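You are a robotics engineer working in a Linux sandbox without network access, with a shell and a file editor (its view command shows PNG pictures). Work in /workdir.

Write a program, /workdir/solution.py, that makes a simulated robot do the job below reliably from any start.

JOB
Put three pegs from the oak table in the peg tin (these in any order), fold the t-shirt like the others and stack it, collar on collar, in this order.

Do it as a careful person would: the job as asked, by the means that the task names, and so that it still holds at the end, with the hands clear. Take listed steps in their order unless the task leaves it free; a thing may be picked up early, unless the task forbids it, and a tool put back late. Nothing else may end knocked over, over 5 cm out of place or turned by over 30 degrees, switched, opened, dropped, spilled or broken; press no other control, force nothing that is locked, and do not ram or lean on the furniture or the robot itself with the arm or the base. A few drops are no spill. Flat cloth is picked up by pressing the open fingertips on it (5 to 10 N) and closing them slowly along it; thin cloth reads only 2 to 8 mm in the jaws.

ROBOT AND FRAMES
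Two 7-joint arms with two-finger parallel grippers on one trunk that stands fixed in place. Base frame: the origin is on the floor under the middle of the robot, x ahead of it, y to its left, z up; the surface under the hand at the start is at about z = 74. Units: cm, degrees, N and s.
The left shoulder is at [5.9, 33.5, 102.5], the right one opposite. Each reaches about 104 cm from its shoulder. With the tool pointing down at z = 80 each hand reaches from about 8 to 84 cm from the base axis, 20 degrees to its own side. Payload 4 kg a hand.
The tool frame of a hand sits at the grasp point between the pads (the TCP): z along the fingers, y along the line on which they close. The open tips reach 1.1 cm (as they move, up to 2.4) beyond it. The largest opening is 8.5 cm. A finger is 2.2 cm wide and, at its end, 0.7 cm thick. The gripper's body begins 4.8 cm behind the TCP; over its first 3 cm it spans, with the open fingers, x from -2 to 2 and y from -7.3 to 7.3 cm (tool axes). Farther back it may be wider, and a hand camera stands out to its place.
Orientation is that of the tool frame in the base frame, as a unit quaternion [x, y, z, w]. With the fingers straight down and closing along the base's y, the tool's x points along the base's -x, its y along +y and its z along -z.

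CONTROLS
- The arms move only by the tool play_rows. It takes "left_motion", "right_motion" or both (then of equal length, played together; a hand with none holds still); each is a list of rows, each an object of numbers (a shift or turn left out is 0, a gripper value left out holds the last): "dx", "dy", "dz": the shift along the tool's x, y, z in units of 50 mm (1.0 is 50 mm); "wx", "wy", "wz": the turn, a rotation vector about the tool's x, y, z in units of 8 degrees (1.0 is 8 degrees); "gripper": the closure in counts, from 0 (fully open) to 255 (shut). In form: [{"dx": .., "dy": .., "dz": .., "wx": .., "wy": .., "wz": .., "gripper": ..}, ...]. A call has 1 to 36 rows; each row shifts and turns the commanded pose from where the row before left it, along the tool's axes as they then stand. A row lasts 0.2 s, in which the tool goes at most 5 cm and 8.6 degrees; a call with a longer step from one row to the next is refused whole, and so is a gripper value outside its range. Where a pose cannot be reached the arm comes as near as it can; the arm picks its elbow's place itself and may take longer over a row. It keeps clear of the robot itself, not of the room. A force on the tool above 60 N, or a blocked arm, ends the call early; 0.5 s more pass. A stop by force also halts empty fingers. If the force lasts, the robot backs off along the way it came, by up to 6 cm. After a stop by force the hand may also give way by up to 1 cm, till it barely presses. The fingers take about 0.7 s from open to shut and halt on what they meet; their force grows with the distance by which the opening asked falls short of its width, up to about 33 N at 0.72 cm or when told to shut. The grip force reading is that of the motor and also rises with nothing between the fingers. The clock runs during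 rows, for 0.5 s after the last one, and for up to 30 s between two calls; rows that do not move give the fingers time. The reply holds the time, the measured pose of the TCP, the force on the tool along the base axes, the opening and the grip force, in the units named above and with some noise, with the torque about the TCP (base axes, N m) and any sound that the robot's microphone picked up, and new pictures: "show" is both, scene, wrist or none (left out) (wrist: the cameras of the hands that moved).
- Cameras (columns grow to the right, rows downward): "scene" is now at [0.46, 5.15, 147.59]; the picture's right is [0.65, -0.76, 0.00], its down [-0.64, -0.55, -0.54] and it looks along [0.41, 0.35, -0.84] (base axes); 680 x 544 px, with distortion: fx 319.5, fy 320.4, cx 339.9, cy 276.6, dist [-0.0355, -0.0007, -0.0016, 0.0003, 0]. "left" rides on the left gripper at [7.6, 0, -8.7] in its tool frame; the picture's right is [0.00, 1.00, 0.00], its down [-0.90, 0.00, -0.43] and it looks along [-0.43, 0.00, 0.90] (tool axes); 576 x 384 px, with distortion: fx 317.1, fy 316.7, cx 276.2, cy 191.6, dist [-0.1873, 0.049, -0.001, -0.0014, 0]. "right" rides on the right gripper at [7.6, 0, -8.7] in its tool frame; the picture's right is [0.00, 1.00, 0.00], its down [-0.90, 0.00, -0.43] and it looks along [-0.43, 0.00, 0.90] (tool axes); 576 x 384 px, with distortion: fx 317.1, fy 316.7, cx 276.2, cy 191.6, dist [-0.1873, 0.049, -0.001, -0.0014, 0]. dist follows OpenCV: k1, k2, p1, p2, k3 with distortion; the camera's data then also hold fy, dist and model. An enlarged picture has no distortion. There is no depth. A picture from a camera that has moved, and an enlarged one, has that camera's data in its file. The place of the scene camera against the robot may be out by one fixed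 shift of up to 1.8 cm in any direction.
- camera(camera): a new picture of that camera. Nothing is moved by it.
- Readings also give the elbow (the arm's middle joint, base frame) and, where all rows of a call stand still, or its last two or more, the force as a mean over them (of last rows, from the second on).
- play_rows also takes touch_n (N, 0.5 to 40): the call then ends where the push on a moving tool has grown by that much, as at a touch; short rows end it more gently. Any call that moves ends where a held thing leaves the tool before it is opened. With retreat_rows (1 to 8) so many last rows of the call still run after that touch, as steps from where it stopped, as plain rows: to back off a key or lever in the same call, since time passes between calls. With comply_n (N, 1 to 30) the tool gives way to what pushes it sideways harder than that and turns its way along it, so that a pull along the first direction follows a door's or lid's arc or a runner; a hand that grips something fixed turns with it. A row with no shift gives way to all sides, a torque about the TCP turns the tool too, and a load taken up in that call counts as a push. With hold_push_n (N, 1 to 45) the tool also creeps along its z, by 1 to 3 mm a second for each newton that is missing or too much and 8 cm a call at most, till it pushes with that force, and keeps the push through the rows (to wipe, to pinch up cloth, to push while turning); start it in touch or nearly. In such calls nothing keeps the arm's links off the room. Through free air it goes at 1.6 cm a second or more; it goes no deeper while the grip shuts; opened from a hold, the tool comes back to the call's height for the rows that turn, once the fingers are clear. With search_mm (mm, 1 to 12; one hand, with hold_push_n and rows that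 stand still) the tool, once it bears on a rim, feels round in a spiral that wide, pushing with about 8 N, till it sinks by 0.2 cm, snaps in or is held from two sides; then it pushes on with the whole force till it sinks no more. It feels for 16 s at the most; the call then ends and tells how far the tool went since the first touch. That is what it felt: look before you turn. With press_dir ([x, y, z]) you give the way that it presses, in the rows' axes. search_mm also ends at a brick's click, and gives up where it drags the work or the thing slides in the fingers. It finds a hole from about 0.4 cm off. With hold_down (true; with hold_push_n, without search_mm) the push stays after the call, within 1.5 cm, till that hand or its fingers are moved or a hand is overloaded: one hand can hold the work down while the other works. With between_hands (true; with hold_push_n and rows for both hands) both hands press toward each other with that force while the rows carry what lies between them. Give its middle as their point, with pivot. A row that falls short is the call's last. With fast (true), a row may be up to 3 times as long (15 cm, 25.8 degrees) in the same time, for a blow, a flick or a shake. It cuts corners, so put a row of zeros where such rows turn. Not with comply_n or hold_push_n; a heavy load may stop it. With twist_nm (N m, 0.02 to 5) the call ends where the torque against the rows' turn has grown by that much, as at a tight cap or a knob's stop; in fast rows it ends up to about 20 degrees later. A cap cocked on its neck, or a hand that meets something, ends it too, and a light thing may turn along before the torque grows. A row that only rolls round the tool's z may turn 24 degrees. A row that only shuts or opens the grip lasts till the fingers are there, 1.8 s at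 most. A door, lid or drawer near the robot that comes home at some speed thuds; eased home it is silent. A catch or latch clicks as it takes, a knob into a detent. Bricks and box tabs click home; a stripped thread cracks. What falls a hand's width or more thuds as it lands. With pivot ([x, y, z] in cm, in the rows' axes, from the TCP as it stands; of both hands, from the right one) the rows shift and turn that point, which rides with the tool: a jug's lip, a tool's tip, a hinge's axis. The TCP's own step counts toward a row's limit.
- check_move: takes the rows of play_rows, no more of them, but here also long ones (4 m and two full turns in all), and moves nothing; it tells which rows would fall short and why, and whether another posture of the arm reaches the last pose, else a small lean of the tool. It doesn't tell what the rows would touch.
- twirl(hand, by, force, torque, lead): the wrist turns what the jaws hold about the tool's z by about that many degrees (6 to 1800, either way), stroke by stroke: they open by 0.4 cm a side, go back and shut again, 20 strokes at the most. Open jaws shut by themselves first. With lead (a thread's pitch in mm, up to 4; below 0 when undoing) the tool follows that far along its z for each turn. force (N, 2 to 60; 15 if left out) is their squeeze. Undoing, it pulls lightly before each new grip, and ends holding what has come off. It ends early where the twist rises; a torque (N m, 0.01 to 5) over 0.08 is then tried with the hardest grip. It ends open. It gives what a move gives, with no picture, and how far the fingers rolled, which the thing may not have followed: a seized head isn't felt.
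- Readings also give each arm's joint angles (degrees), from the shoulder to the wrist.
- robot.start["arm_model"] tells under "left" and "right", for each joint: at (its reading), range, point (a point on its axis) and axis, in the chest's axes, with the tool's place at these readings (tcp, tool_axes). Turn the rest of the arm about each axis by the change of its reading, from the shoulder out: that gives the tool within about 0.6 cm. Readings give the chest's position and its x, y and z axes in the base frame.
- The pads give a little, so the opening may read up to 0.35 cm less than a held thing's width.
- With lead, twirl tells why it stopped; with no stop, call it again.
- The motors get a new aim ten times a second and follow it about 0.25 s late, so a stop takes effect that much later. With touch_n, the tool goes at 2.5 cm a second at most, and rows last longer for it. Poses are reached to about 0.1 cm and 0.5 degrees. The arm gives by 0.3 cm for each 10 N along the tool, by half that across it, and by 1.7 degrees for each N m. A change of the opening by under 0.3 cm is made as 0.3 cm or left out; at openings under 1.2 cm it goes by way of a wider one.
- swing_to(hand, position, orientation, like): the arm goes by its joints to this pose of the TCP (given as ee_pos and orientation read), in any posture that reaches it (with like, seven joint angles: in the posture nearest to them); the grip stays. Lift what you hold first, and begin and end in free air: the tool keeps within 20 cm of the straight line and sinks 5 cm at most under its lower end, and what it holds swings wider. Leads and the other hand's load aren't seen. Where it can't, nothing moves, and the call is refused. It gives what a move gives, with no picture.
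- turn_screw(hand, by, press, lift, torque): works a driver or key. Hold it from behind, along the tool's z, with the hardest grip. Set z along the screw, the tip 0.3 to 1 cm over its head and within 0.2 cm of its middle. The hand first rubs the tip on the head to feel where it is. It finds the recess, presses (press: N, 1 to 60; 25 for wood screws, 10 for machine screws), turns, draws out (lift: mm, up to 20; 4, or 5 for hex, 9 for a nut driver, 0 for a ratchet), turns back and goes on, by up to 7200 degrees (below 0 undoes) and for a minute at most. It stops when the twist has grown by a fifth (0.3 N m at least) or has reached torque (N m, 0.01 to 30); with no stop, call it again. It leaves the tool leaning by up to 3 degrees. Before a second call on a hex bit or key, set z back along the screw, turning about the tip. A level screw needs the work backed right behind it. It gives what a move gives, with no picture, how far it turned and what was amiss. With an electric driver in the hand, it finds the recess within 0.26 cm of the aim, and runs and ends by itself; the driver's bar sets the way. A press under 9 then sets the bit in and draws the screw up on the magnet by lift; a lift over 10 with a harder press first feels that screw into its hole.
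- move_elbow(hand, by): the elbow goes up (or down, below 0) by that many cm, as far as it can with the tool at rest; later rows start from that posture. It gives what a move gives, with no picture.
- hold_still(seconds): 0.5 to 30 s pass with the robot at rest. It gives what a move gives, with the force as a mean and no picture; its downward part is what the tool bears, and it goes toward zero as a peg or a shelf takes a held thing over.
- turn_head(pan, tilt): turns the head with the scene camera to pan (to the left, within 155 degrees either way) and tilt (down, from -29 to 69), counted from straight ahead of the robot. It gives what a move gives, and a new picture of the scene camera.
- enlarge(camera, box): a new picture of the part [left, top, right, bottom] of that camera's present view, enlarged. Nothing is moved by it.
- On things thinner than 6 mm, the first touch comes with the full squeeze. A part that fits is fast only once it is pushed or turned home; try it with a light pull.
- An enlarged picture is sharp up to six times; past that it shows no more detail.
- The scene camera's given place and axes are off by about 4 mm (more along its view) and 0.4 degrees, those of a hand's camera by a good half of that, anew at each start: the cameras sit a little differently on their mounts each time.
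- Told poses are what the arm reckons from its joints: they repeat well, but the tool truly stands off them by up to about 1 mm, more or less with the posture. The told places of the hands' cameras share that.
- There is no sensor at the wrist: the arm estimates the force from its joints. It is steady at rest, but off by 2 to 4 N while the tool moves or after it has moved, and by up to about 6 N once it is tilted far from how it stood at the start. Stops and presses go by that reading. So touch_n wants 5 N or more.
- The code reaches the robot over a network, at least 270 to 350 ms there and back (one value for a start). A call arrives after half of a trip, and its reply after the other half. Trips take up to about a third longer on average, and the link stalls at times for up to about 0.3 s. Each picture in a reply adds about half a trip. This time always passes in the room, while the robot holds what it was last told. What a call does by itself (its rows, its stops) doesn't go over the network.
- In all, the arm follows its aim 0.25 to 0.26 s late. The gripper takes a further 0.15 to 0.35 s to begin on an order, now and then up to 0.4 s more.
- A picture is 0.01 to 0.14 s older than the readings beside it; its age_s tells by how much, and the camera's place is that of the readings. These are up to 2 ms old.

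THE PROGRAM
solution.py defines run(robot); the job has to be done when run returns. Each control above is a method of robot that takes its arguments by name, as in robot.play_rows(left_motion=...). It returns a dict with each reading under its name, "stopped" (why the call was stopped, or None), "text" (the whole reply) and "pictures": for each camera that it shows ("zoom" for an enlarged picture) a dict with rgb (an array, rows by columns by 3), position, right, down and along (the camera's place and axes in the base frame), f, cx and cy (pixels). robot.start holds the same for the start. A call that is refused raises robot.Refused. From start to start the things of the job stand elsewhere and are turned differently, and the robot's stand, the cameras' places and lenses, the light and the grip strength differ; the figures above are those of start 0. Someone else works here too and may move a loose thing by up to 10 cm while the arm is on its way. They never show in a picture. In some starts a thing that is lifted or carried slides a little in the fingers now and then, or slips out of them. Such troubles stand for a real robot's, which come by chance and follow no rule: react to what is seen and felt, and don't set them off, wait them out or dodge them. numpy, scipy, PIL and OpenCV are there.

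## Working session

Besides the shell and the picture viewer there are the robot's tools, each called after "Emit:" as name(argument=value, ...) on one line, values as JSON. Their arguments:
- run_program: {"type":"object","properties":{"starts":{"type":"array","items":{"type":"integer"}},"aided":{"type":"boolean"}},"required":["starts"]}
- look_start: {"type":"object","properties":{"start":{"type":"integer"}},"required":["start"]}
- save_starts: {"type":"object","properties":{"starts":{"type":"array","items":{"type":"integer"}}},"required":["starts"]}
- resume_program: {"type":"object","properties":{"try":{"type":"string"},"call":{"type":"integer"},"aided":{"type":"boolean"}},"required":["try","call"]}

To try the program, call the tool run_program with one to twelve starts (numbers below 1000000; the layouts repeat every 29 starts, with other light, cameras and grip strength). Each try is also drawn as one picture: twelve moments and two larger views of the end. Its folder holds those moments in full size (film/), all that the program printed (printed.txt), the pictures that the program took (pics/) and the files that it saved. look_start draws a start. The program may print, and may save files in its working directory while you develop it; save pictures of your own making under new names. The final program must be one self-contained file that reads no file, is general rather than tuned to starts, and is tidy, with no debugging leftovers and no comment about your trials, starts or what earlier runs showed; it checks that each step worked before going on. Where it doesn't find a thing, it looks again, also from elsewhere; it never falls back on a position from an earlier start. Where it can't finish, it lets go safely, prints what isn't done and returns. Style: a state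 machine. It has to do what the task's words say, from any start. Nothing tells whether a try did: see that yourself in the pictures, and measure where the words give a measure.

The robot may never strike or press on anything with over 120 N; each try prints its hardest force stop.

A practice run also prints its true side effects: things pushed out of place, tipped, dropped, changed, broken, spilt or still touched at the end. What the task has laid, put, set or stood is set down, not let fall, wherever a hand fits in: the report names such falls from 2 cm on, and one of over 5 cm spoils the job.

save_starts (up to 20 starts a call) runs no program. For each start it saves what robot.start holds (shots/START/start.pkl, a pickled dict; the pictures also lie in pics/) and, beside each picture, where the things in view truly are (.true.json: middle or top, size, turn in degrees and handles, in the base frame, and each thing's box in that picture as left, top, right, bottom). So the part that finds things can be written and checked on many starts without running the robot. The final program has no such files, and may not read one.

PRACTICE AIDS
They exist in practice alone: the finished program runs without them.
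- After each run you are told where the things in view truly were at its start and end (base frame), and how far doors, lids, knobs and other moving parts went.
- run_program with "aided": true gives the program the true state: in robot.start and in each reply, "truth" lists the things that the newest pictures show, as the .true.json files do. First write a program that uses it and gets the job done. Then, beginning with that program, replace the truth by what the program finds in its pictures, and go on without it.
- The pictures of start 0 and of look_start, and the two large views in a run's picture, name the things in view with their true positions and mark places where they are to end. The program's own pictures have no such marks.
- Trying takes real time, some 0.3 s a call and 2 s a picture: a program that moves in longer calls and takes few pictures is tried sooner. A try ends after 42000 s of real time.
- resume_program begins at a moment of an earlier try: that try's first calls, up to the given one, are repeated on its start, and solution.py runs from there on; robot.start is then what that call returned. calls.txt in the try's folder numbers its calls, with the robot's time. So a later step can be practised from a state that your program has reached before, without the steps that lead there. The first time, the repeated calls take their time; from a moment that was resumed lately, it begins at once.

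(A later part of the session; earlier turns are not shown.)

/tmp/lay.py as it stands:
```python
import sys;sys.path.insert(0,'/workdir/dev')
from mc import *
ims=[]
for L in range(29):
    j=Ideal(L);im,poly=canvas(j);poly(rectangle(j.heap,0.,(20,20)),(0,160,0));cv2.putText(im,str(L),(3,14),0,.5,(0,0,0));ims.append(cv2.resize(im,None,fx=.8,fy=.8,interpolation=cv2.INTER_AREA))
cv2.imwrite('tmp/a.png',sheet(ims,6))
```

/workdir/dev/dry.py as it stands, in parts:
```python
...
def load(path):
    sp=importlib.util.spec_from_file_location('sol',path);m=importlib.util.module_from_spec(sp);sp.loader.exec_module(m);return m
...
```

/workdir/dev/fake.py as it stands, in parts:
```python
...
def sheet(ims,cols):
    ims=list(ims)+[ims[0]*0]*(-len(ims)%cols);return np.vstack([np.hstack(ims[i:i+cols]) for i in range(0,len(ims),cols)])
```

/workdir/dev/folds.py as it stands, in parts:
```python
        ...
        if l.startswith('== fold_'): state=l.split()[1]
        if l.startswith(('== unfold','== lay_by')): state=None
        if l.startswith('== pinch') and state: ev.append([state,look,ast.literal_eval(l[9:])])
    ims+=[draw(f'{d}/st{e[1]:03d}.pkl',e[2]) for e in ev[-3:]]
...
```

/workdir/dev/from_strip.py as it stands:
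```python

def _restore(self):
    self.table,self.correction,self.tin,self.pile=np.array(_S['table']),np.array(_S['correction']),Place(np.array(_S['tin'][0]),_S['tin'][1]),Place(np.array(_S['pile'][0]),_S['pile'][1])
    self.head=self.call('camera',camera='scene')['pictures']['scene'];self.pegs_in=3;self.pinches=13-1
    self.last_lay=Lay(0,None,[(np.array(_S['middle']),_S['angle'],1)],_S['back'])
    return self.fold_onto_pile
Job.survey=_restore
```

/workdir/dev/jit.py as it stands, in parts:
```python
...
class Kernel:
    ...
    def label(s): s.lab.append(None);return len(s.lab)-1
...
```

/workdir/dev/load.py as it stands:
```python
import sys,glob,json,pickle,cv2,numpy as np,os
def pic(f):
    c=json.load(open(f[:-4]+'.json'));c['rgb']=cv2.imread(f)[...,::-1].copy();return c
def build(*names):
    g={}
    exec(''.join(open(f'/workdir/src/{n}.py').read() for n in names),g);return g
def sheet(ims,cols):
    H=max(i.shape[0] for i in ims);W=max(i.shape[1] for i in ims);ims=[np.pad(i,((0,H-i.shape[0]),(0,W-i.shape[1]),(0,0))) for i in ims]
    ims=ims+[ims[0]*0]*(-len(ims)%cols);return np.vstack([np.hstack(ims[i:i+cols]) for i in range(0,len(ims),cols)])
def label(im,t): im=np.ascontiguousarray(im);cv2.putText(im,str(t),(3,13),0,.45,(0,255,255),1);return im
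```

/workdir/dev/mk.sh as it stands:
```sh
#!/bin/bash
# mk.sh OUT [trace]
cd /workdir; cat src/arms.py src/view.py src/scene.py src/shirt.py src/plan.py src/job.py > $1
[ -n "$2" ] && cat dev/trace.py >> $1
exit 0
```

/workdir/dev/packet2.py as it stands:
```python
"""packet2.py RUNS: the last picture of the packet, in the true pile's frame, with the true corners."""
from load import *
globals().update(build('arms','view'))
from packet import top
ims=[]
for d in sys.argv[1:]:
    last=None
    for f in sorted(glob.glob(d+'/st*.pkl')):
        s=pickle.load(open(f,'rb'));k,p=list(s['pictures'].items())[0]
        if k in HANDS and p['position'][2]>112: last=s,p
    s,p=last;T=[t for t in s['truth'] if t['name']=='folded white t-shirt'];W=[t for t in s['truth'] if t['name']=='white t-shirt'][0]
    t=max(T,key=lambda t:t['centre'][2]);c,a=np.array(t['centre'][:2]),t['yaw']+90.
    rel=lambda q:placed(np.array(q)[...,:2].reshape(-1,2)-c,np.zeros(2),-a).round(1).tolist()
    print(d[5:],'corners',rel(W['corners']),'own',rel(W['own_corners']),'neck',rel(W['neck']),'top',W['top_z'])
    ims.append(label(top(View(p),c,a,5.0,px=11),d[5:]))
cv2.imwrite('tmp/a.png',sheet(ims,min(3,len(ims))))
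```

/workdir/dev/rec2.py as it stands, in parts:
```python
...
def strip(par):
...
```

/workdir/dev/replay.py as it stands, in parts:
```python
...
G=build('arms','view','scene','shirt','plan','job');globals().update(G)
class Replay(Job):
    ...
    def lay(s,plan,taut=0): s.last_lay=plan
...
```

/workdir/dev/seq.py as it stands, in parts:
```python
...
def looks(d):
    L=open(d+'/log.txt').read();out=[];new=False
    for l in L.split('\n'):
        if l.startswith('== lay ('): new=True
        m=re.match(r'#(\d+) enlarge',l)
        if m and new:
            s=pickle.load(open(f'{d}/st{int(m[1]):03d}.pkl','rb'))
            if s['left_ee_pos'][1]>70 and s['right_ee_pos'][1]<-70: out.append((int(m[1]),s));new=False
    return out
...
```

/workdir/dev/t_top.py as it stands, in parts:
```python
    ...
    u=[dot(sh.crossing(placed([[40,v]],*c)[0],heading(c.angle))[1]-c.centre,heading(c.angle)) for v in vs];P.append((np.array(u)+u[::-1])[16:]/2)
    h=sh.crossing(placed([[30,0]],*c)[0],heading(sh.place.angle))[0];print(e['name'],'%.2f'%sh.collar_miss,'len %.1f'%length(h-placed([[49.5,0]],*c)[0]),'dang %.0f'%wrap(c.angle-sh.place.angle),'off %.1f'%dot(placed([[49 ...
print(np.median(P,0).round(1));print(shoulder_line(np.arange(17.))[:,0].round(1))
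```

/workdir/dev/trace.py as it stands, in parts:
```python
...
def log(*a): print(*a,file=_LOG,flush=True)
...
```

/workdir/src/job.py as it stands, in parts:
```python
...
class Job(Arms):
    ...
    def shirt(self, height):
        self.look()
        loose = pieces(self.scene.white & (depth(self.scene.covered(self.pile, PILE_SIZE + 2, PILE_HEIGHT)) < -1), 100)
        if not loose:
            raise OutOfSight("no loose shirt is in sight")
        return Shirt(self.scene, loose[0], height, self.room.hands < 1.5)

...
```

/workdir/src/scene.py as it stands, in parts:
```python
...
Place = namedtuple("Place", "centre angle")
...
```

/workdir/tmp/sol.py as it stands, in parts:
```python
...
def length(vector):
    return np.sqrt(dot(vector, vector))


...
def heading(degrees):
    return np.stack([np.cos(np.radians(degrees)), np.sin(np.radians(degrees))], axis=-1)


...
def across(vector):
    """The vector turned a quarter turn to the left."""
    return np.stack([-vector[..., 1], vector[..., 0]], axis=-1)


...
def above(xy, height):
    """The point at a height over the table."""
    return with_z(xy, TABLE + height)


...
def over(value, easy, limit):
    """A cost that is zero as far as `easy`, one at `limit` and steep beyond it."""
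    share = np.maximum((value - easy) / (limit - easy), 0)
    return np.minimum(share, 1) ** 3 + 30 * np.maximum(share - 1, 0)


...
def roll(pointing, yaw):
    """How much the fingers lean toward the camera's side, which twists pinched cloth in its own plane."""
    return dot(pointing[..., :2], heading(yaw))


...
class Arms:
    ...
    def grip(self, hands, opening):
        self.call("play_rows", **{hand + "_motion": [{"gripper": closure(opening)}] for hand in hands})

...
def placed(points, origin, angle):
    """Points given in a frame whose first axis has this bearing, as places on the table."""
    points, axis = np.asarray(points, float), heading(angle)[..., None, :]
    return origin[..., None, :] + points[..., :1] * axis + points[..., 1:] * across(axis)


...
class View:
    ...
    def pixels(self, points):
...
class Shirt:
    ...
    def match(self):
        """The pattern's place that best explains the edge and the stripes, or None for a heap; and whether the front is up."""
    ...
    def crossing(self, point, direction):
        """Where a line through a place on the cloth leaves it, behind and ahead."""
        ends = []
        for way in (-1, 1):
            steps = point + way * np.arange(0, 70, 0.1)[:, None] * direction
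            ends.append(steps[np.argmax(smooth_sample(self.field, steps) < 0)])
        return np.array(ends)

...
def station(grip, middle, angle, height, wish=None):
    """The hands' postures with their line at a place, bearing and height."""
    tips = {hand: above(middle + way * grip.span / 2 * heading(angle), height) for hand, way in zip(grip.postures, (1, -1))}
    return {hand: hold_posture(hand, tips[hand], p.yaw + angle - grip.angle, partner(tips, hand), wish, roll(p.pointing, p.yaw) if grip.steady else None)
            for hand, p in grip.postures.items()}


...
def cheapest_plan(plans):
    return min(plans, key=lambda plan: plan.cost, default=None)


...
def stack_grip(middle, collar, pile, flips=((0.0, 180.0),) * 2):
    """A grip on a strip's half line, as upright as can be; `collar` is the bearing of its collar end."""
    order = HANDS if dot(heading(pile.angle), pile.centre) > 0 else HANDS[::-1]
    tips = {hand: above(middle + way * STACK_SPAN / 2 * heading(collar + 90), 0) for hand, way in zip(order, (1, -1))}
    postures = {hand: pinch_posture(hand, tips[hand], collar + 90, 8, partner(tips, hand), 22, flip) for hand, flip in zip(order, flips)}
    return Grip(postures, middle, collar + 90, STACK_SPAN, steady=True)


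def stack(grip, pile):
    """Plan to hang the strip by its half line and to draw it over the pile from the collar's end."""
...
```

View /workdir/tmp/a.png

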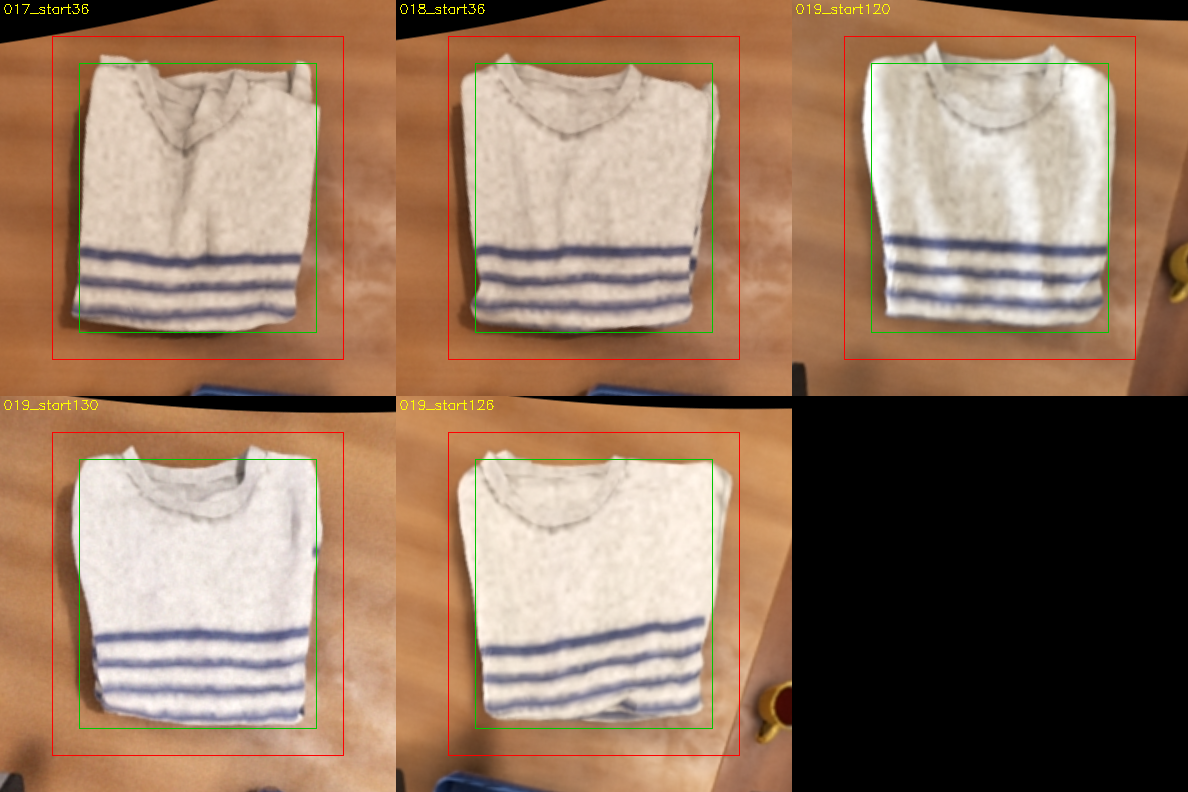

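```bash
cd /workdir; cat > dev/mkres.py <<'E'
"""mkres.py RUN [python lines]: solution.py that goes on from the look at the strip; prints the call to resume from."""
import sys,re,ast,pickle,os,numpy as np
d=sys.argv[1];L=open(d+'/log.txt').read().split('\n')
i=max(k for k,l in enumerate(L) if l=='== fold_onto_pile');lay=ast.literal_eval([l for l in L[:i] if l.startswith('== lay (')][-1][7:])
n=int(next(re.match(r'#(\d+)',l)[1] for l in L[i:] if re.match(r'#\d+ enlarge',l)))
j=pickle.load(open(f'{d}/st{n:03d}.pkl','rb'))['job'];f=lambda a:np.asarray(a,float).tolist()
S=dict(table=f(j['table']),correction=f(j['correction']),tin=(f(j['tin'][0]),f(j['tin'][1])),pile=(f(j['pile'][0]),f(j['pile'][1])),middle=lay[3][0],angle=lay[3][1],back=lay[5])
os.system('dev/mk.sh solution.py 1')
open('solution.py','a').write(f'\n_S={S}\n'+open('dev/from_strip.py').read()+'\n'.join(sys.argv[2:])+'\n');print('call',n-1)
E
cat > /tmp/t.py <<'E'
import sys;sys.path.insert(0,'/workdir/dev')
from replay import *
for span in (11.3,10,9,8):
    G['STACK_SPAN']=span
    for mid,col,pile in (([53.1,6.7],12.9,Place(np.array([58.7,-46.]),-4.)),([49.6,19.6],-86.4,Place(np.array([63.8,-27.]),-3.))):
        plan=cheapest_plan(stack(stack_grip(np.array(mid),col,pile,flips),pile) for flips in product(([0.0],[180.0]),repeat=2))
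        print(span,round(float(plan.cost),1),[(h[0],round(float(p.yaw)),round(float(roll(p.pointing,p.yaw)),2),round(float(p.cost),1)) for h,p in plan.grip.postures.items()])
        for s in plan.stops[1:8:2]: print('     ',[(h[0],round(float(np.degrees(np.arccos(-p.pointing[2])))),round(float(roll(p.pointing,p.yaw)),2),round(float(p.cost),1)) for h,p in station(plan.grip,*s).items()])
E
export OMP_NUM_THREADS=1 OPENBLAS_NUM_THREADS=1; python3 /tmp/t.py
```

```text
11.3 4.7 [('l', -77, 0.5, 2.1), ('r', -77, -0.12, 0.3)]
      [('l', 39, 0.58, 0.1), ('r', 16, -0.15, 0.0)]
      [('l', 75, 0.66, 1.1), ('r', 32, -0.16, 0.0)]
      [('l', 59, 0.53, 0.4), ('r', 16, -0.16, 0.0)]
      [('l', 39, 0.57, 0.1), ('r', 16, -0.14, 0.0)]
11.3 4.6 [('l', 4, -0.12, 0.1), ('r', 4, 0.5, 2.1)]
      [('l', 16, -0.13, 0.1), ('r', 39, 0.54, 0.1)]
      [('l', 67, -0.22, 0.6), ('r', 52, 0.53, 0.2)]
      [('l', 39, -0.2, 0.3), ('r', 39, 0.56, 0.1)]
      [('l', 16, -0.19, 0.3), ('r', 39, 0.57, 0.1)]
10 5.4 [('l', -77, 0.5, 2.4), ('r', -77, -0.12, 0.3)]
      [('l', 39, 0.58, 0.1), ('r', 16, -0.19, 0.0)]
      [('l', 75, 0.67, 1.2), ('r', 32, -0.17, 0.1)]
      [('l', 59, 0.64, 0.5), ('r', 16, -0.16, 0.0)]
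      [('l', 39, 0.57, 0.2), ('r', 16, -0.19, 0.0)]
10 5.2 [('l', 4, -0.12, 0.2), ('r', 4, 0.5, 2.4)]
      [('l', 16, -0.13, 0.1), ('r', 39, 0.59, 0.2)]
      [('l', 67, -0.23, 0.6), ('r', 46, 0.58, 0.2)]
      [('l', 39, -0.2, 0.4), ('r', 39, 0.56, 0.2)]
      [('l', 16, -0.19, 0.3), ('r', 39, 0.57, 0.2)]
9 6.1 [('l', -77, 0.5, 2.8), ('r', -77, -0.12, 0.4)]
      [('l', 39, 0.62, 0.1), ('r', 16, -0.19, 0.0)]
      [('l', 75, 0.67, 1.3), ('r', 32, -0.17, 0.1)]
      [('l', 59, 0.64, 0.5), ('r', 24, -0.18, 0.0)]
      [('l', 46, 0.65, 0.3), ('r', 16, -0.19, 0.1)]
9 6.0 [('l', 4, -0.12, 0.3), ('r', 4, 0.5, 2.8)]
      [('l', 16, -0.17, 0.1), ('r', 46, 0.63, 0.2)]
      [('l', 67, -0.23, 0.7), ('r', 52, 0.63, 0.3)]
      [('l', 46, -0.23, 0.4), ('r', 46, 0.58, 0.2)]
      [('l', 24, -0.23, 0.3), ('r', 39, 0.57, 0.3)]
8 6.3 [('l', -77, 0.59, 3.1), ('r', -77, -0.26, 0.6)]
      [('l', 46, 0.67, 0.1), ('r', 24, -0.28, 0.0)]
      [('l', 75, 0.67, 1.2), ('r', 39, -0.21, 0.1)]
      [('l', 59, 0.65, 0.4), ('r', 24, -0.24, 0.0)]
      [('l', 46, 0.65, 0.2), ('r', 16, -0.22, 0.0)]
8 6.2 [('l', 4, -0.26, 0.5), ('r', 4, 0.59, 3.1)]
      [('l', 24, -0.2, 0.1), ('r', 46, 0.63, 0.2)]
      [('l', 59, -0.36, 0.5), ('r', 52, 0.64, 0.2)]
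      [('l', 39, -0.31, 0.3), ('r', 46, 0.65, 0.2)]
      [('l', 24, -0.34, 0.2), ('r', 46, 0.66, 0.2)]
```

```bash
cd /workdir; python3 dev/mkres.py runs/020_start154 "STACK_SPAN=9.3"; grep -n "" runs/020_start154/calls.txt | sed -n 122,130p
```

```text
call 128
122:122 361.1 s play_rows
123:123 362.4 s play_rows
124:124 363.4 s play_rows
125:125 366.1 s play_rows
126:126 371.3 s play_rows
127:127 373.6 s play_rows
128:128 377.9 s play_rows
129:129 378.3 s enlarge
130:130 382.8 s play_rows
```

Emit:
resume_program(try="020_start154", call=128, aided=true)

```text
start 154: the program ran to its end; ended at 433 s after 20 calls; force stops 0; side effects: none; picture: runs/021_start154/film.png
truly, at the start (base frame, cm): peg middle [39.5, -18.8, 74.8], turned -175.0 degrees; dolly tin top [65.4, -25.3, 74.4], turned 167.0 degrees; peg middle [27.5, -23.4, 74.8], turned -39.0 degrees; peg middle [61.8, 20.3, 74.8], turned -114.0 degrees; white t-shirt middle [54.2, 0.9, 77.3], its own corners (two of the hem, then the upper outer ends) [[51.1, 1.6, 77.3], [54.1, -2.6, 74.1], [56.2, 7.1, 74.1], [59.5, -10.1, 74.1]], the middle of its top edge [59.4, -0.8, 74.1], 18% lying open; peg tin middle [65.4, -25.3, 76.2], turned 167.0 degrees; folded white t-shirt middle [58.7, -46.0, 77.1], turned -94.0 degrees; folded white t-shirt middle [59.6, -46.1, 75.0], turned -97.0 degrees
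truly, at the end (base frame, cm): peg middle [65.9, -23.3, 75.2], turned -14.0 degrees; dolly tin top [65.4, -25.2, 74.4], turned 167.0 degrees; peg middle [64.6, -27.1, 75.2], turned 168.0 degrees; peg middle [64.4, -24.9, 75.2], turned 168.0 degrees; white t-shirt middle [58.2, -46.1, 79.5], its own corners (two of the hem, then the upper outer ends) [[71.0, -41.7, 78.9], [69.6, -50.8, 79.0], [62.1, -42.4, 79.6], [64.1, -46.2, 79.3]], the middle of its top edge [69.6, -48.2, 79.0], 27% lying open
```

```bash
cd /workdir; export OMP_NUM_THREADS=1 OPENBLAS_NUM_THREADS=1; python3 dev/packet2.py runs/020_start154 runs/021_start154; grep overhangs runs/021*/log.txt; cat dev/packet.py | head -20
```

```text
020_start154 corners [[-11.5, -9.4], [10.1, -11.5], [9.8, 10.9], [-11.2, 8.4]] own [[12.0, 3.5], [11.0, -3.6], [4.7, 4.1], [6.3, -0.2]] neck [[11.5, -1.2]] top 81.9
021_start154 corners [[-11.8, -8.7], [9.5, -11.6], [11.1, 10.0], [-10.7, 8.8]] own [[12.0, 5.1], [11.2, -4.0], [3.1, 3.8], [5.4, 0.2]] neck [[11.0, -1.4]] top 81.7
   overhangs -> [[0.6, 0.2], [0.0, 0.8]] 0.0s
"""packet.py RUNS: the finished packet from above in the true pile's frame (lines: pile, and 2.5 cm round it)."""
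from load import *
import re
globals().update(build('arms','view'))
from lay import things
from fake import HIDDEN
def pile(L):
    t=[t for t in things(L) if t['name']=='folded white t-shirt'];p=HIDDEN.get(L,{}).get('pile') or (t[0]['centre'][:2],t[0]['yaw']);return np.array(p[0],float),p[1]+90.
def top(v,c,a,z,px=10,half=18):
    X,Y=np.meshgrid(np.arange(half,-half,-1/px),np.arange(half,-half,-1/px),indexing='ij');P=placed(np.stack([X,Y],-1).reshape(-1,2),c,a).reshape(*X.shape,2)
    im=cv2.remap(v.rgb[...,::-1].copy(),v.pixels(above(P,z)).astype('f4'),None,cv2.INTER_LINEAR)
    for g,col in((0,(0,200,0)),(2.5,(0,0,255))): cv2.rectangle(im,(int((half-10.75-g)*px),int((half-12.2-g)*px)),(int((half+10.75+g)*px),int((half+12.2+g)*px)),col,1)
    return im
if __name__=='__main__':
    ims=[]
    for d in sys.argv[1:]:
        c,a=pile(int(d.split('start')[1])%29);F=sorted(glob.glob(d+'/st*.pkl'));S=[pickle.load(open(f,'rb')) for f in F[-4:]]
        s=pickle.load(open(F[4],'rb'));cor=S[-1]['job']['correction'];ims.append(label(top(View(list(s['pictures'].values())[0],cor),c,a,3.9),'before'))
        for s in (S[0],S[2],S[3]):
            k,p=list(s['pictures'].items())[0];ims.append(label(top(View(p,cor if k in('zoom','scene') else 0.),c,a,5.6),d[-11:]+k))
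```

View /workdir/tmp/a.png

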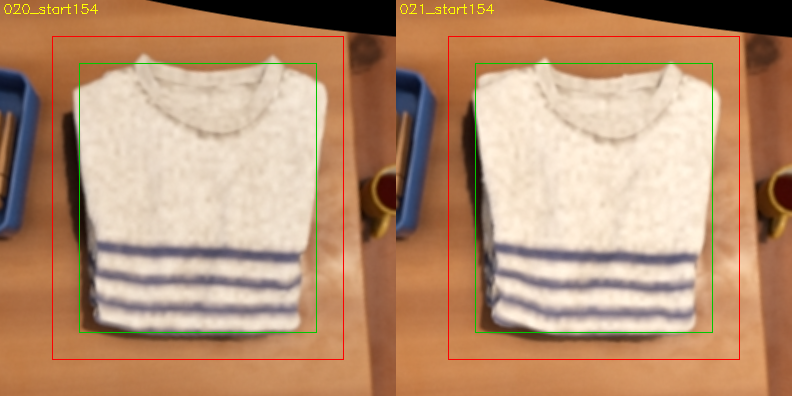

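```bash
cd /workdir; export OMP_NUM_THREADS=1 OPENBLAS_NUM_THREADS=1; grep -h "widths" runs/020_start{146,147,150,151,154,163,167}/log.txt runs/019_start{120,130,126}/log.txt | cut -c1-150; PX=4.2 R=30 python3 dev/seq.py 1 6 runs/020_start150 runs/020_start167 runs/020_start163
```

```text
   widths [27.6, 27.7, 27.3, 27.2, 27.2, 27.2, 27.2, 27.4, 27.5, 27.5, 33.0, 34.3, 36.3, 36.3, 33.8] crooked 0.2 1.8
   widths [21.1, 20.9, 21.0, 20.9, 21.0, 20.8, 20.7, 20.6, 20.6, 20.4, 20.2, 20.3, 20.2, 19.9, 19.7] crooked 0.3 0.2
   widths [26.3, 26.0, 26.0, 25.7, 25.9, 25.8, 26.2, 26.3, 26.6, 31.4, 33.4, 35.7, 37.0, 34.4, 29.4] crooked 0.3 2.5
   widths [20.2, 20.2, 20.2, 20.5, 20.4, 20.5, 20.4, 20.4, 20.3, 20.1, 20.2, 20.5, 20.4, 20.5, 20.4] crooked 0.2 0.2
   widths [26.9, 26.5, 26.3, 26.2, 26.1, 26.0, 25.7, 25.9, 25.6, 25.2, 24.8, 29.8, 31.2, 32.6, 33.4] crooked 0.5 1.8
   widths [19.5, 19.6, 19.6, 19.7, 19.7, 19.6, 19.3, 19.2, 19.0, 19.0, 18.8, 18.9, 19.1, 19.1, 19.1] crooked 0.3 0.2
   widths [25.5, 25.3, 25.4, 25.3, 25.6, 25.6, 26.2, 26.1, 26.6, 26.9, 33.3, 35.3, 36.5, 35.6, 31.4] crooked 0.3 1.9
   widths [19.9, 19.9, 19.7, 19.6, 19.5, 19.5, 19.7, 19.7, 19.6, 19.4, 19.7, 20.0, 20.0, 20.2, 20.5] crooked 0.3 0.2
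   widths [26.1, 26.5, 26.5, 26.6, 26.6, 26.7, 26.7, 26.8, 26.8, 26.9, 32.2, 33.7, 35.3, 34.6, 32.2] crooked 0.3 1.5
   widths [20.0, 19.9, 19.7, 19.8, 19.8, 19.7, 19.6, 19.6, 19.5, 19.5, 19.1, 19.0, 19.0, 19.0, 18.8] crooked 0.1 0.1
   widths [28.3, 28.4, 28.2, 28.0, 27.9, 27.7, 27.7, 27.7, 27.5, 27.3, 27.4, 32.8, 35.0, 36.5, 34.4] crooked 0.2 1.8
   widths [18.9, 19.0, 19.1, 19.0, 19.2, 19.4, 19.3, 19.2, 19.1, 19.0, 19.0, 19.2, 19.4, 19.3, 19.4] crooked 0.1 0.1
   widths [25.9, 26.4, 26.4, 26.7, 26.6, 26.4, 26.4, 26.5, 26.6, 26.4, 31.7, 34.2, 36.5, 35.7, 31.4] crooked 0.2 2.1
   widths [18.9, 18.8, 18.8, 18.9, 19.1, 19.4, 19.4, 19.4, 19.6, 19.4, 19.4, 19.6, 19.9, 19.7, 19.4] crooked 0.2 0.2
   widths [28.1, 27.4, 26.6, 26.7, 26.7, 26.9, 27.1, 27.4, 27.4, 27.6, 32.4, 34.3, 35.8, 35.1, 32.7] crooked 0.4 1.9
   widths [19.3, 19.3, 19.6, 19.8, 19.9, 20.3, 20.4, 20.3, 20.4, 20.3, 20.3, 20.3, 20.3, 20.1, 20.0] crooked 0.4 0.2
   widths [27.0, 26.7, 26.7, 26.4, 26.1, 25.7, 25.5, 25.6, 25.3, 25.3, 30.7, 32.6, 34.3, 34.1, 30.6] crooked 0.4 1.8
   widths [19.3, 19.4, 19.2, 19.2, 19.2, 19.4, 19.6, 19.4, 19.2, 19.1, 18.8, 19.0, 19.1, 19.2, 19.2] crooked 0.4 0.2
   widths [26.8, 27.0, 27.2, 27.4, 27.8, 28.0, 28.0, 28.4, 28.4, 33.1, 35.2, 37.0, 37.6, 34.7, 31.4] crooked 0.2 2.2
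   widths [19.8, 19.6, 19.7, 19.7, 19.8, 19.5, 19.7, 19.8, 19.8, 19.9, 19.8, 20.3, 20.5, 20.6, 20.8] crooked 0.3 0.1
```

View /workdir/tmp/a.png

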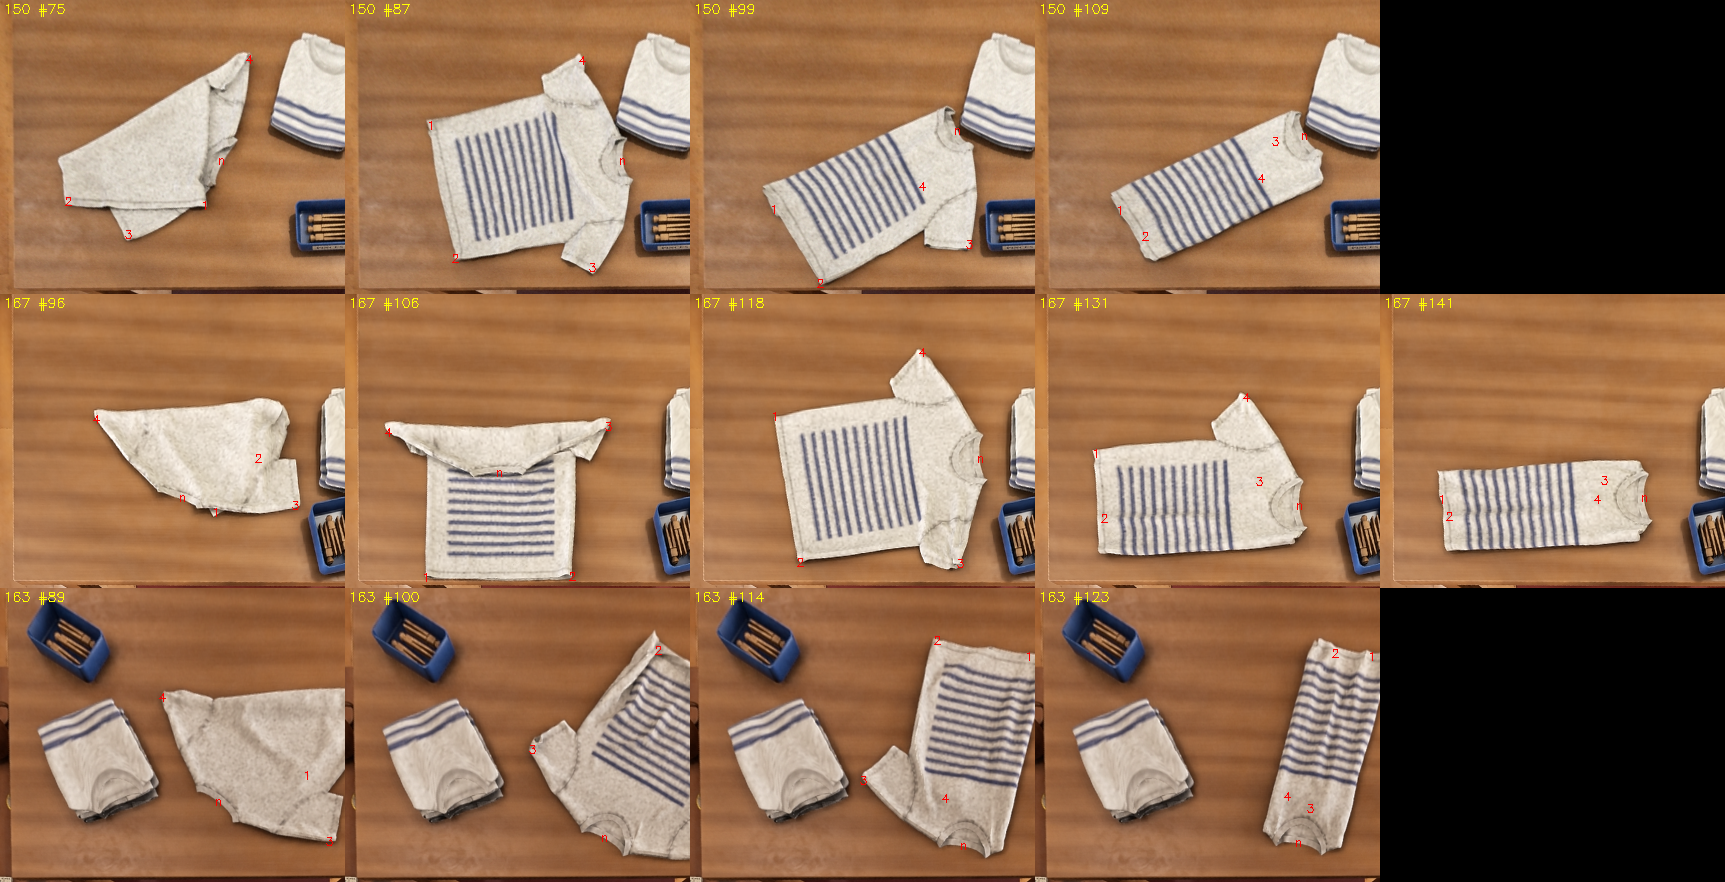

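```bash
cd /workdir; cat > dev/firsts.py <<'E'
"""firsts.py RUNS: the looks before each first fold, with the outcome."""
import sys,re,ast;sys.path.insert(0,'/workdir/dev')
from replay import *
from seq import top
ims=[]
for d in sys.argv[1:]:
    L=open(d+'/log.txt').read().split('\n');look=None
    for i,l in enumerate(L):
        m=re.match(r'#(\d+) enlarge',l)
        if m: look=int(m[1])
        if l=='== fold_first_side' and L[i+3].startswith('== pinch'):
            g=ast.literal_eval(L[i+3][9:]);lines=[(int(re.search(r'\[(-?1)\]',x)[1]),ast.literal_eval(x.split('->')[1].rsplit(' ',1)[0].strip())) for x in L[i+1:i+3]]
            side,line=min([(s,np.array(p)) for s,p in lines if p],key=lambda o:length(o[1].mean(0)-g[1]))
            rest=[x for x in L[i+4:] if x.startswith(('== unfold','== check_stack','!!'))];res=rest[0][:48] if rest else 'end'
            j=Replay(f'{d}/st{look:03d}.pkl');sh=j.shirt(.4);al=heading(sh.place.angle)
            hem=np.array([sh.crossing(p,al)[0] for p in sh.at([[12,a] for a in(-14,-9,0,9,14)])]);body=[length(np.subtract(*sh.crossing(p,across(al)))) for p in sh.at([[a,0] for a in(5,14,23)])]
            print(d[5:],look,side,'len %.1f'%length(line[0]-line[1]),'hem',(dot(hem-sh.place.centre,al)).round(1)[::side],'body',np.round(body,1),'area %.0f'%(sh.mask.sum()*CELL**2),res,flush=True)
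            c=sh.at([[24,0]])[0];X,Y=np.meshgrid(np.arange(30,-30,-1/3.6),np.arange(33,-33,-1/3.6),indexing='ij');P=placed(np.stack([X,Y],-1).reshape(-1,2),c,sh.place.angle).reshape(*X.shape,2)
            v=j.scene.view;im=cv2.remap(v.rgb[...,::-1].copy(),v.pixels(above(P,.5)).astype('f4'),None,cv2.INTER_LINEAR)
            q=placed(line-c,np.zeros(2),-sh.place.angle);cv2.line(im,*[(int((33-b)*3.6),int((30-a)*3.6)) for a,b in q],(0,200,0) if 'check' in res else (0,0,255),1)
            ims.append(label(im,f'{d.split("start")[1]} {look}'))
cv2.imwrite('tmp/a.png',sheet(ims,7))
E
export OMP_NUM_THREADS=1 OPENBLAS_NUM_THREADS=1; python3 dev/firsts.py runs/016* runs/019* runs/020*
```

```text
016_start30 111 1 len 46.0 hem [-1.  -0.8 -0.5 -0.   0.3] body [33.1 34.4 35.6] area 1835 == check_stack
016_start35 101 1 len 45.3 hem [-0.3  0.  -0.4  0.1 -1.3] body [33.9 34.2 34.6] area 1741 !! fold_second_side: the first side fold is not 
016_start35 127 -1 len 45.3 hem [-0.1 -0.1  0.2 -0.3  3.9] body [32.2 34.6 35.3] area 1699 == check_stack
016_start39 97 -1 len 44.0 hem [-0.4 -0.1  0.1  0.7  0.5] body [33.3 35.3 36. ] area 1724 == check_stack
016_start51 88 1 len 44.5 hem [ 5.1 -0.3  0.1  1.   1.2] body [30.8 33.8 34.8] area 1719 == check_stack
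016_start70 118 1 len 44.7 hem [3.9 3.2 2.4 1.1 0.4] body [33.7 34.4 34.9] area 1617 !! fold_onto_pile: the strip is 21.4 to 22.5 cm 
016_start70 152 1 len 46.6 hem [12.  12.  -0.7 -0.4  0.5] body [26.2 25.9 26.4] area 1306 == check_stack
019_start117 115 -1 len 46.2 hem [ 0.2  0.2 -0.2  0.1  0.1] body [34.8 35.  35.1] area 1733 !! fold_second_side: the first side fold is not 
019_start117 188 -1 len 46.4 hem [7.2 6.5 2.3 0.3 4.1] body [20.5 34.2 33.5] area 1578 !! lay: a hand fell short
019_start120 127 -1 len 46.9 hem [ 8.3  0.3 -0.5 -0.6 -0.8] body [29.3 33.  34.9] area 1749 == check_stack
019_start122 134 -1 len 43.1 hem [4.4 0.3 4.2 3.  0.9] body [30.2 33.4 35.1] area 1674 !! fold_onto_pile: the strip is 17.8 to 20.0 cm 
019_start122 168 1 len 46.2 hem [12.   0.7  0.1  0.3  0.4] body [29.2 28.  27.5] area 1366 !! fold_second_side: the first side fold is not 
019_start126 118 -1 len 43.2 hem [-0.5 -0.   0.1  0.  -0.1] body [33.1 32.5 32.1] area 1472 == check_stack
019_start130 87 1 len 45.8 hem [ 5.7  1.4  0.7  0.1 -0.1] body [30.5 35.1 34.4] area 1588 == check_stack
019_start139 163 1 len 46.1 hem [ 3.8  4.1  1.4 -0.2  0.4] body [20.7 33.6 34.3] area 1634 !! lay: a hand fell short
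020_start146 121 1 len 44.5 hem [ 2.4  0.4 -0.2 -0.6 -0.4] body [32.8 34.9 35.6] area 1712 == check_stack
020_start147 89 -1 len 45.4 hem [ 0.7  1.6  1.5  1.2 -0.2] body [33.7 34.1 34.6] area 1721 == check_stack
020_start150 87 1 len 42.7 hem [ 1.2  0.9  0.1 -0.  -0.2] body [34.5 35.2 35.6] area 1647 == check_stack
020_start151 110 -1 len 45.8 hem [ 2.1  1.6  1.   0.3 -0.1] body [33.3 33.3 34. ] area 1737 == check_stack
020_start154 108 1 len 46.0 hem [0.3 0.2 0.2 0.3 0.7] body [35.  35.3 35.1] area 1719 == check_stack
020_start163 100 1 len 45.9 hem [-0.6  0.3  0.6  0.3  0. ] body [31.2 33.1 34.8] area 1727 == check_stack
020_start167 118 -1 len 45.2 hem [ 0.  -0.   0.1  0.2  0.1] body [35.2 35.8 35.8] area 1778 == check_stack
020_start168 129 1 len 42.5 hem [12.   1.2  2.4  3.5  4.8] body [26.6 30.9 32.8] area 1568 !! fold_second_side: the first side fold is not 
020_start168 216 -1 len 44.8 hem [12.   2.2  0.1 -0.5 -1.2] body [32.5 30.5 40.2] area 1547 !! fold_second_side: the first side fold is not 
```

View /workdir/tmp/a.png

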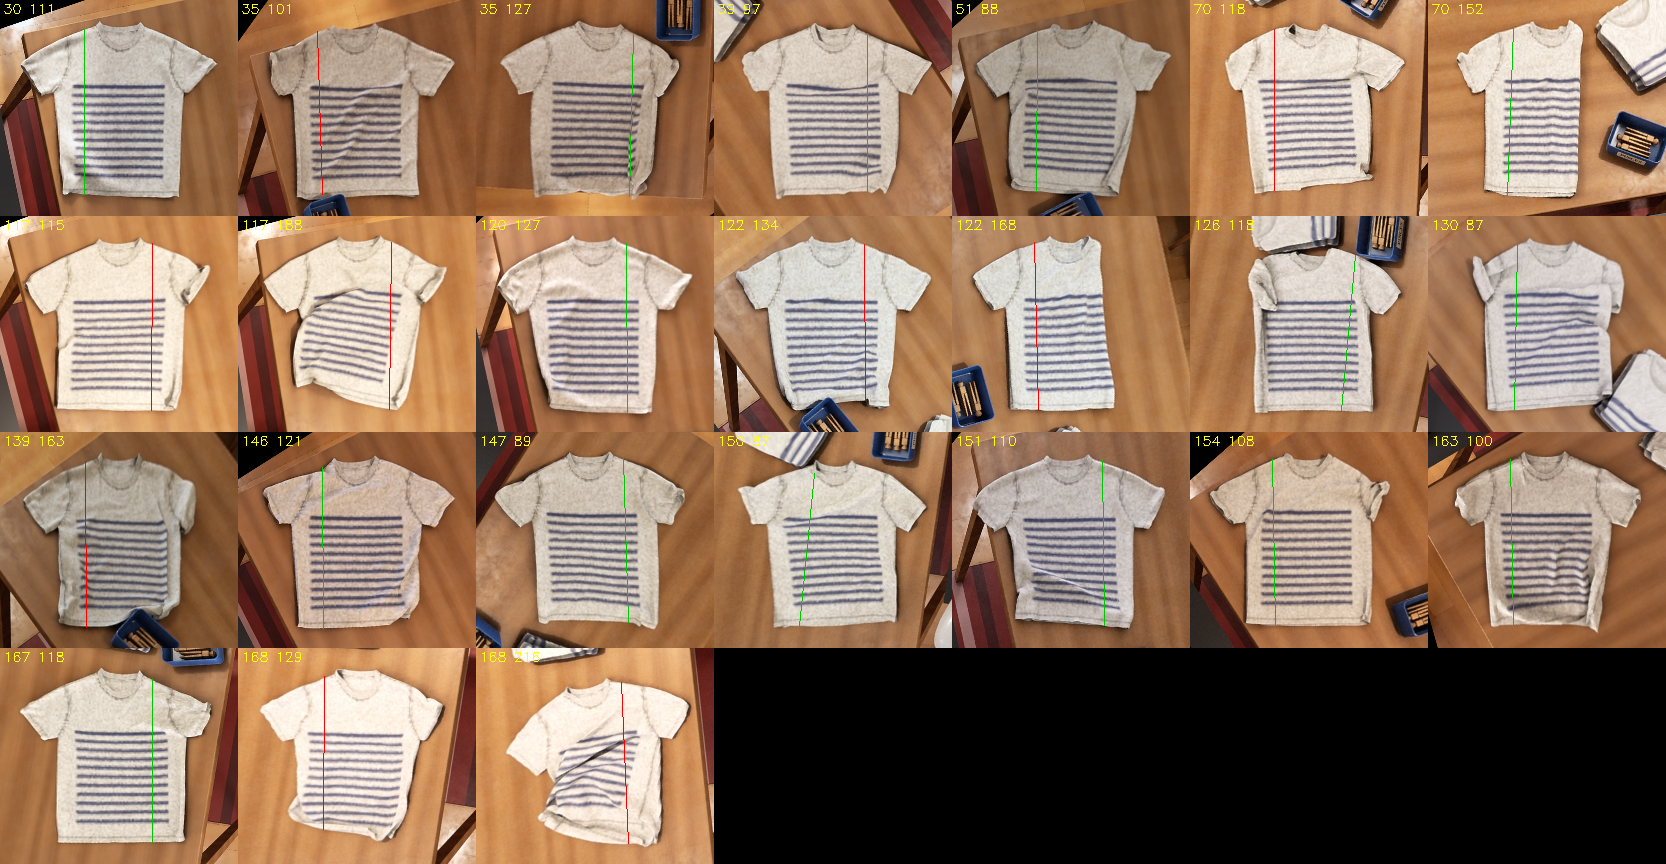

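```bash
cd /workdir; cat > dev/edges.py <<'E'
"""edges.py RUNS: each hang by an edge: which corners, how far from the pattern's, and what came next."""
import sys,re,ast;sys.path.insert(0,'/workdir/dev')
from replay import *
def one(d):
    L=open(d+'/log.txt').read().split('\n');look=None;out=[]
    for i,l in enumerate(L):
        m=re.match(r'#(\d+) enlarge',l)
        if m: look=int(m[1])
        if l=='== lay_by_edge' and L[i+1].startswith('== pinch'):
            g=ast.literal_eval(L[i+1][9:]);j=Replay(f'{d}/st{look:03d}.pkl');sh=j.shirt(.4)
            if not sh.place: continue
            P=np.array(g[1])+np.array([[1],[-1]])*g[3]/2*heading(g[2]);best=None
            for k,(*cs,c) in enumerate(EDGES):
                e=sh.at([x.pinch for x in cs]);ds=min((length(p-e) for p in(P,P[::-1])),key=sum)
                if best is None or ds.sum()<best[1].sum(): best=k,ds,2*over(ds/[x.leeway for x in cs],.4,1).sum()
            R=L[i+2:];lay=next((x for x in R if x.startswith('== lay (')),'')[16:20];nx=[k for k,x in enumerate(R) if x.startswith('== pinch')]
            nxt=[x for x in R[:nx[0]] if x.startswith('== ')][-1][3:] if nx else 'end'
            T=[t for t in j.st['truth'] if t['name']=='white t-shirt'][0]['lies_open'];o=[x.split()[-2] for x in R if 'TRUE' in x][:1]
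            out.append(f"{d[-3:]} {look} {['side','side','hem','top'][best[0]]} {best[1].round().tolist()} c{best[2]:.1f} plan{lay} up{int(sh.face_up)} {T}>{o} {nxt}")
    return out
from multiprocessing import Pool
for o in Pool(2).map(one,sys.argv[1:],1): print('\n'.join(o))
E
export OMP_NUM_THREADS=1 OPENBLAS_NUM_THREADS=1; python3 dev/edges.py runs/016* runs/019* runs/020* | sort -k3,3 -s
```

```text
t52 83 hem [1.0, 1.0] c0.0 plan7.6, up0 0.76>['0.91'] lay_by_edge
139 129 hem [0.0, 6.0] c1.0 plan8.3, up1 0.92>['0.84'] lay_by_edge
139 140 hem [2.0, 1.0] c0.0 plan9.2, up1 0.84>['0.84'] lay_by_edge
t30 88 side [3.0, 1.0] c0.0 plan1.1, up1 0.72>['0.78'] lay_by_edge
t30 100 side [1.0, 0.0] c0.0 plan1.4, up1 0.78>['0.96'] fold_first_side
t35 88 side [1.0, 1.0] c0.0 plan3.3, up1 0.75>['0.95'] fold_first_side
t35 115 side [3.0, 3.0] c0.0 plan5.3, up1 0.74>['0.92'] fold_first_side
t39 86 side [2.0, 1.0] c0.0 plan2.6, up1 0.77>['0.94'] fold_first_side
t51 75 side [2.0, 1.0] c0.0 plan2.7, up0 0.7>['0.92'] fold_first_side
t52 94 side [4.0, 0.0] c0.0 plan6.0, up1 0.91>['0.95'] lay_by_edge
t52 104 side [1.0, 0.0] c0.0 plan4.6, up1 0.95>['0.95'] lay_by_edge
t52 116 side [1.0, 2.0] c0.0 plan4.8, up1 0.95>['0.88'] lay_by_edge
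t52 127 side [2.0, 5.0] c0.2 plan5.1, up1 0.88>['0.88'] lay_by_edge
t52 139 side [1.0, 2.0] c0.0 plan6.3, up1 0.88>['0.92'] lay_by_pair
t52 164 side [1.0, 2.0] c0.0 plan6.0, up0 0.62>['0.82'] lay_by_edge
t52 178 side [3.0, 1.0] c0.0 plan5.9, up1 0.82>['0.82'] lay_by_edge
t52 190 side [1.0, 3.0] c0.0 plan6.3, up1 0.82>['0.81'] lay_by_edge
t52 200 side [4.0, 3.0] c0.0 plan6.1, up1 0.81>[] end
t70 75 side [1.0, 7.0] c1.4 plan3.5, up0 0.57>['0.78'] lay_by_edge
t70 87 side [5.0, 1.0] c0.0 plan2.6, up1 0.78>['0.82'] lay_by_edge
t70 105 side [2.0, 6.0] c0.8 plan5.1, up1 0.82>['0.87'] fold_first_side
t70 142 side [9.0, 1.0] c0.0 plan3.5, up1 0.57>['0.71'] fold_first_side
117 92 side [2.0, 0.0] c0.0 plan0.9, up1 0.71>['0.82'] lay_by_edge
117 104 side [1.0, 2.0] c0.0 plan1.4, up0 0.82>['0.95'] fold_first_side
117 127 side [1.0, 0.0] c0.0 plan0.9, up1 0.73>['0.92'] lay_by_edge
117 140 side [0.0, 4.0] c0.0 plan1.4, up0 0.92>['0.92'] lay_by_pair
117 165 side [2.0, 1.0] c0.0 plan0.9, up1 0.77>['0.9'] lay_by_edge
117 176 side [1.0, 4.0] c0.1 plan1.5, up0 0.9>['0.86'] fold_first_side
120 102 side [6.0, 0.0] c0.0 plan1.4, up1 0.72>['0.78'] lay_by_edge
120 114 side [2.0, 1.0] c0.0 plan1.0, up1 0.78>['0.94'] fold_first_side
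122 86 side [4.0, 0.0] c0.0 plan4.7, up1 0.72>['0.72'] lay_by_edge
122 99 side [5.0, 2.0] c0.0 plan4.7, up1 0.72>['0.77'] lay_by_edge
122 110 side [1.0, 1.0] c0.0 plan2.6, up1 0.77>['0.95'] lay_by_edge
122 122 side [1.0, 3.0] c0.0 plan1.9, up1 0.95>['0.92'] fold_first_side
122 156 side [7.0, 1.0] c0.0 plan3.0, up1 0.49>['0.73'] fold_first_side
122 206 side [1.0, 1.0] c0.0 plan2.2, up1 0.77>[] end
126 106 side [7.0, 4.0] c0.0 plan2.3, up0 0.76>['0.81'] fold_first_side
139 117 side [4.0, 1.0] c0.0 plan6.0, up1 0.54>['0.92'] lay_by_edge
139 151 side [5.0, 3.0] c0.0 plan6.4, up1 0.84>['0.88'] fold_first_side
139 201 side [1.0, 6.0] c0.9 plan8.4, up0 0.57>['0.71'] lay_by_edge
146 96 side [3.0, 1.0] c0.0 plan0.9, up0 0.74>['0.77'] lay_by_edge
146 109 side [2.0, 1.0] c0.0 plan1.3, up1 0.77>['0.93'] fold_first_side
147 78 side [0.0, 1.0] c0.0 plan1.1, up0 0.58>['0.93'] fold_first_side
151 98 side [1.0, 1.0] c0.0 plan1.2, up1 0.68>['0.92'] fold_first_side
154 96 side [0.0, 0.0] c0.0 plan0.9, up0 0.75>['0.93'] fold_first_side
163 89 side [0.0, 1.0] c0.0 plan0.7, up0 0.71>['0.93'] fold_first_side
167 106 side [0.0, 1.0] c0.0 plan1.9, up1 0.75>['0.96'] fold_first_side
168 93 side [10.0, 2.0] c0.0 plan3.4, up1 0.69>['0.78'] lay_by_edge
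168 105 side [2.0, 4.0] c0.0 plan2.5, up1 0.78>['0.85'] lay_by_edge
168 117 side [3.0, 7.0] c2.0 plan6.0, up1 0.85>['0.84'] fold_first_side
168 143 side [8.0, 1.0] c0.0 plan5.0, up1 0.69>['0.72'] lay_by_edge
168 155 side [7.0, 0.0] c0.0 plan6.8, up1 0.72>['0.69'] lay_by_pair
168 179 side [2.0, 1.0] c0.0 plan2.8, up0 0.66>['0.76'] lay_by_edge
168 192 side [10.0, 3.0] c0.0 plan4.1, up1 0.76>['0.83'] lay_by_edge
168 205 side [3.0, 4.0] c0.0 plan2.0, up1 0.83>['0.82'] fold_first_side
t30 75 top [3.0, 0.0] c0.0 plan4.4, up0 0.53>['0.72'] lay_by_edge
t35 77 top [1.0, 7.0] c0.0 plan5.5, up0 0.57>['0.75'] lay_by_edge
117 80 top [1.0, 1.0] c0.0 plan4.4, up0 0.6>['0.71'] lay_by_edge
120 90 top [1.0, 4.0] c0.0 plan4.8, up0 0.52>['0.72'] lay_by_edge
122 194 top [1.0, 2.0] c0.0 plan6.5, up1 0.7>['0.77'] lay_by_edge
139 216 top [2.0, 0.0] c0.0 plan10.3 up1 0.71>[] end
146 85 top [3.0, 0.0] c0.0 plan4.5, up0 0.55>['0.74'] lay_by_edge
167 96 top [1.0, 0.0] c0.0 plan4.9, up0 0.5>['0.75'] lay_by_edge
```

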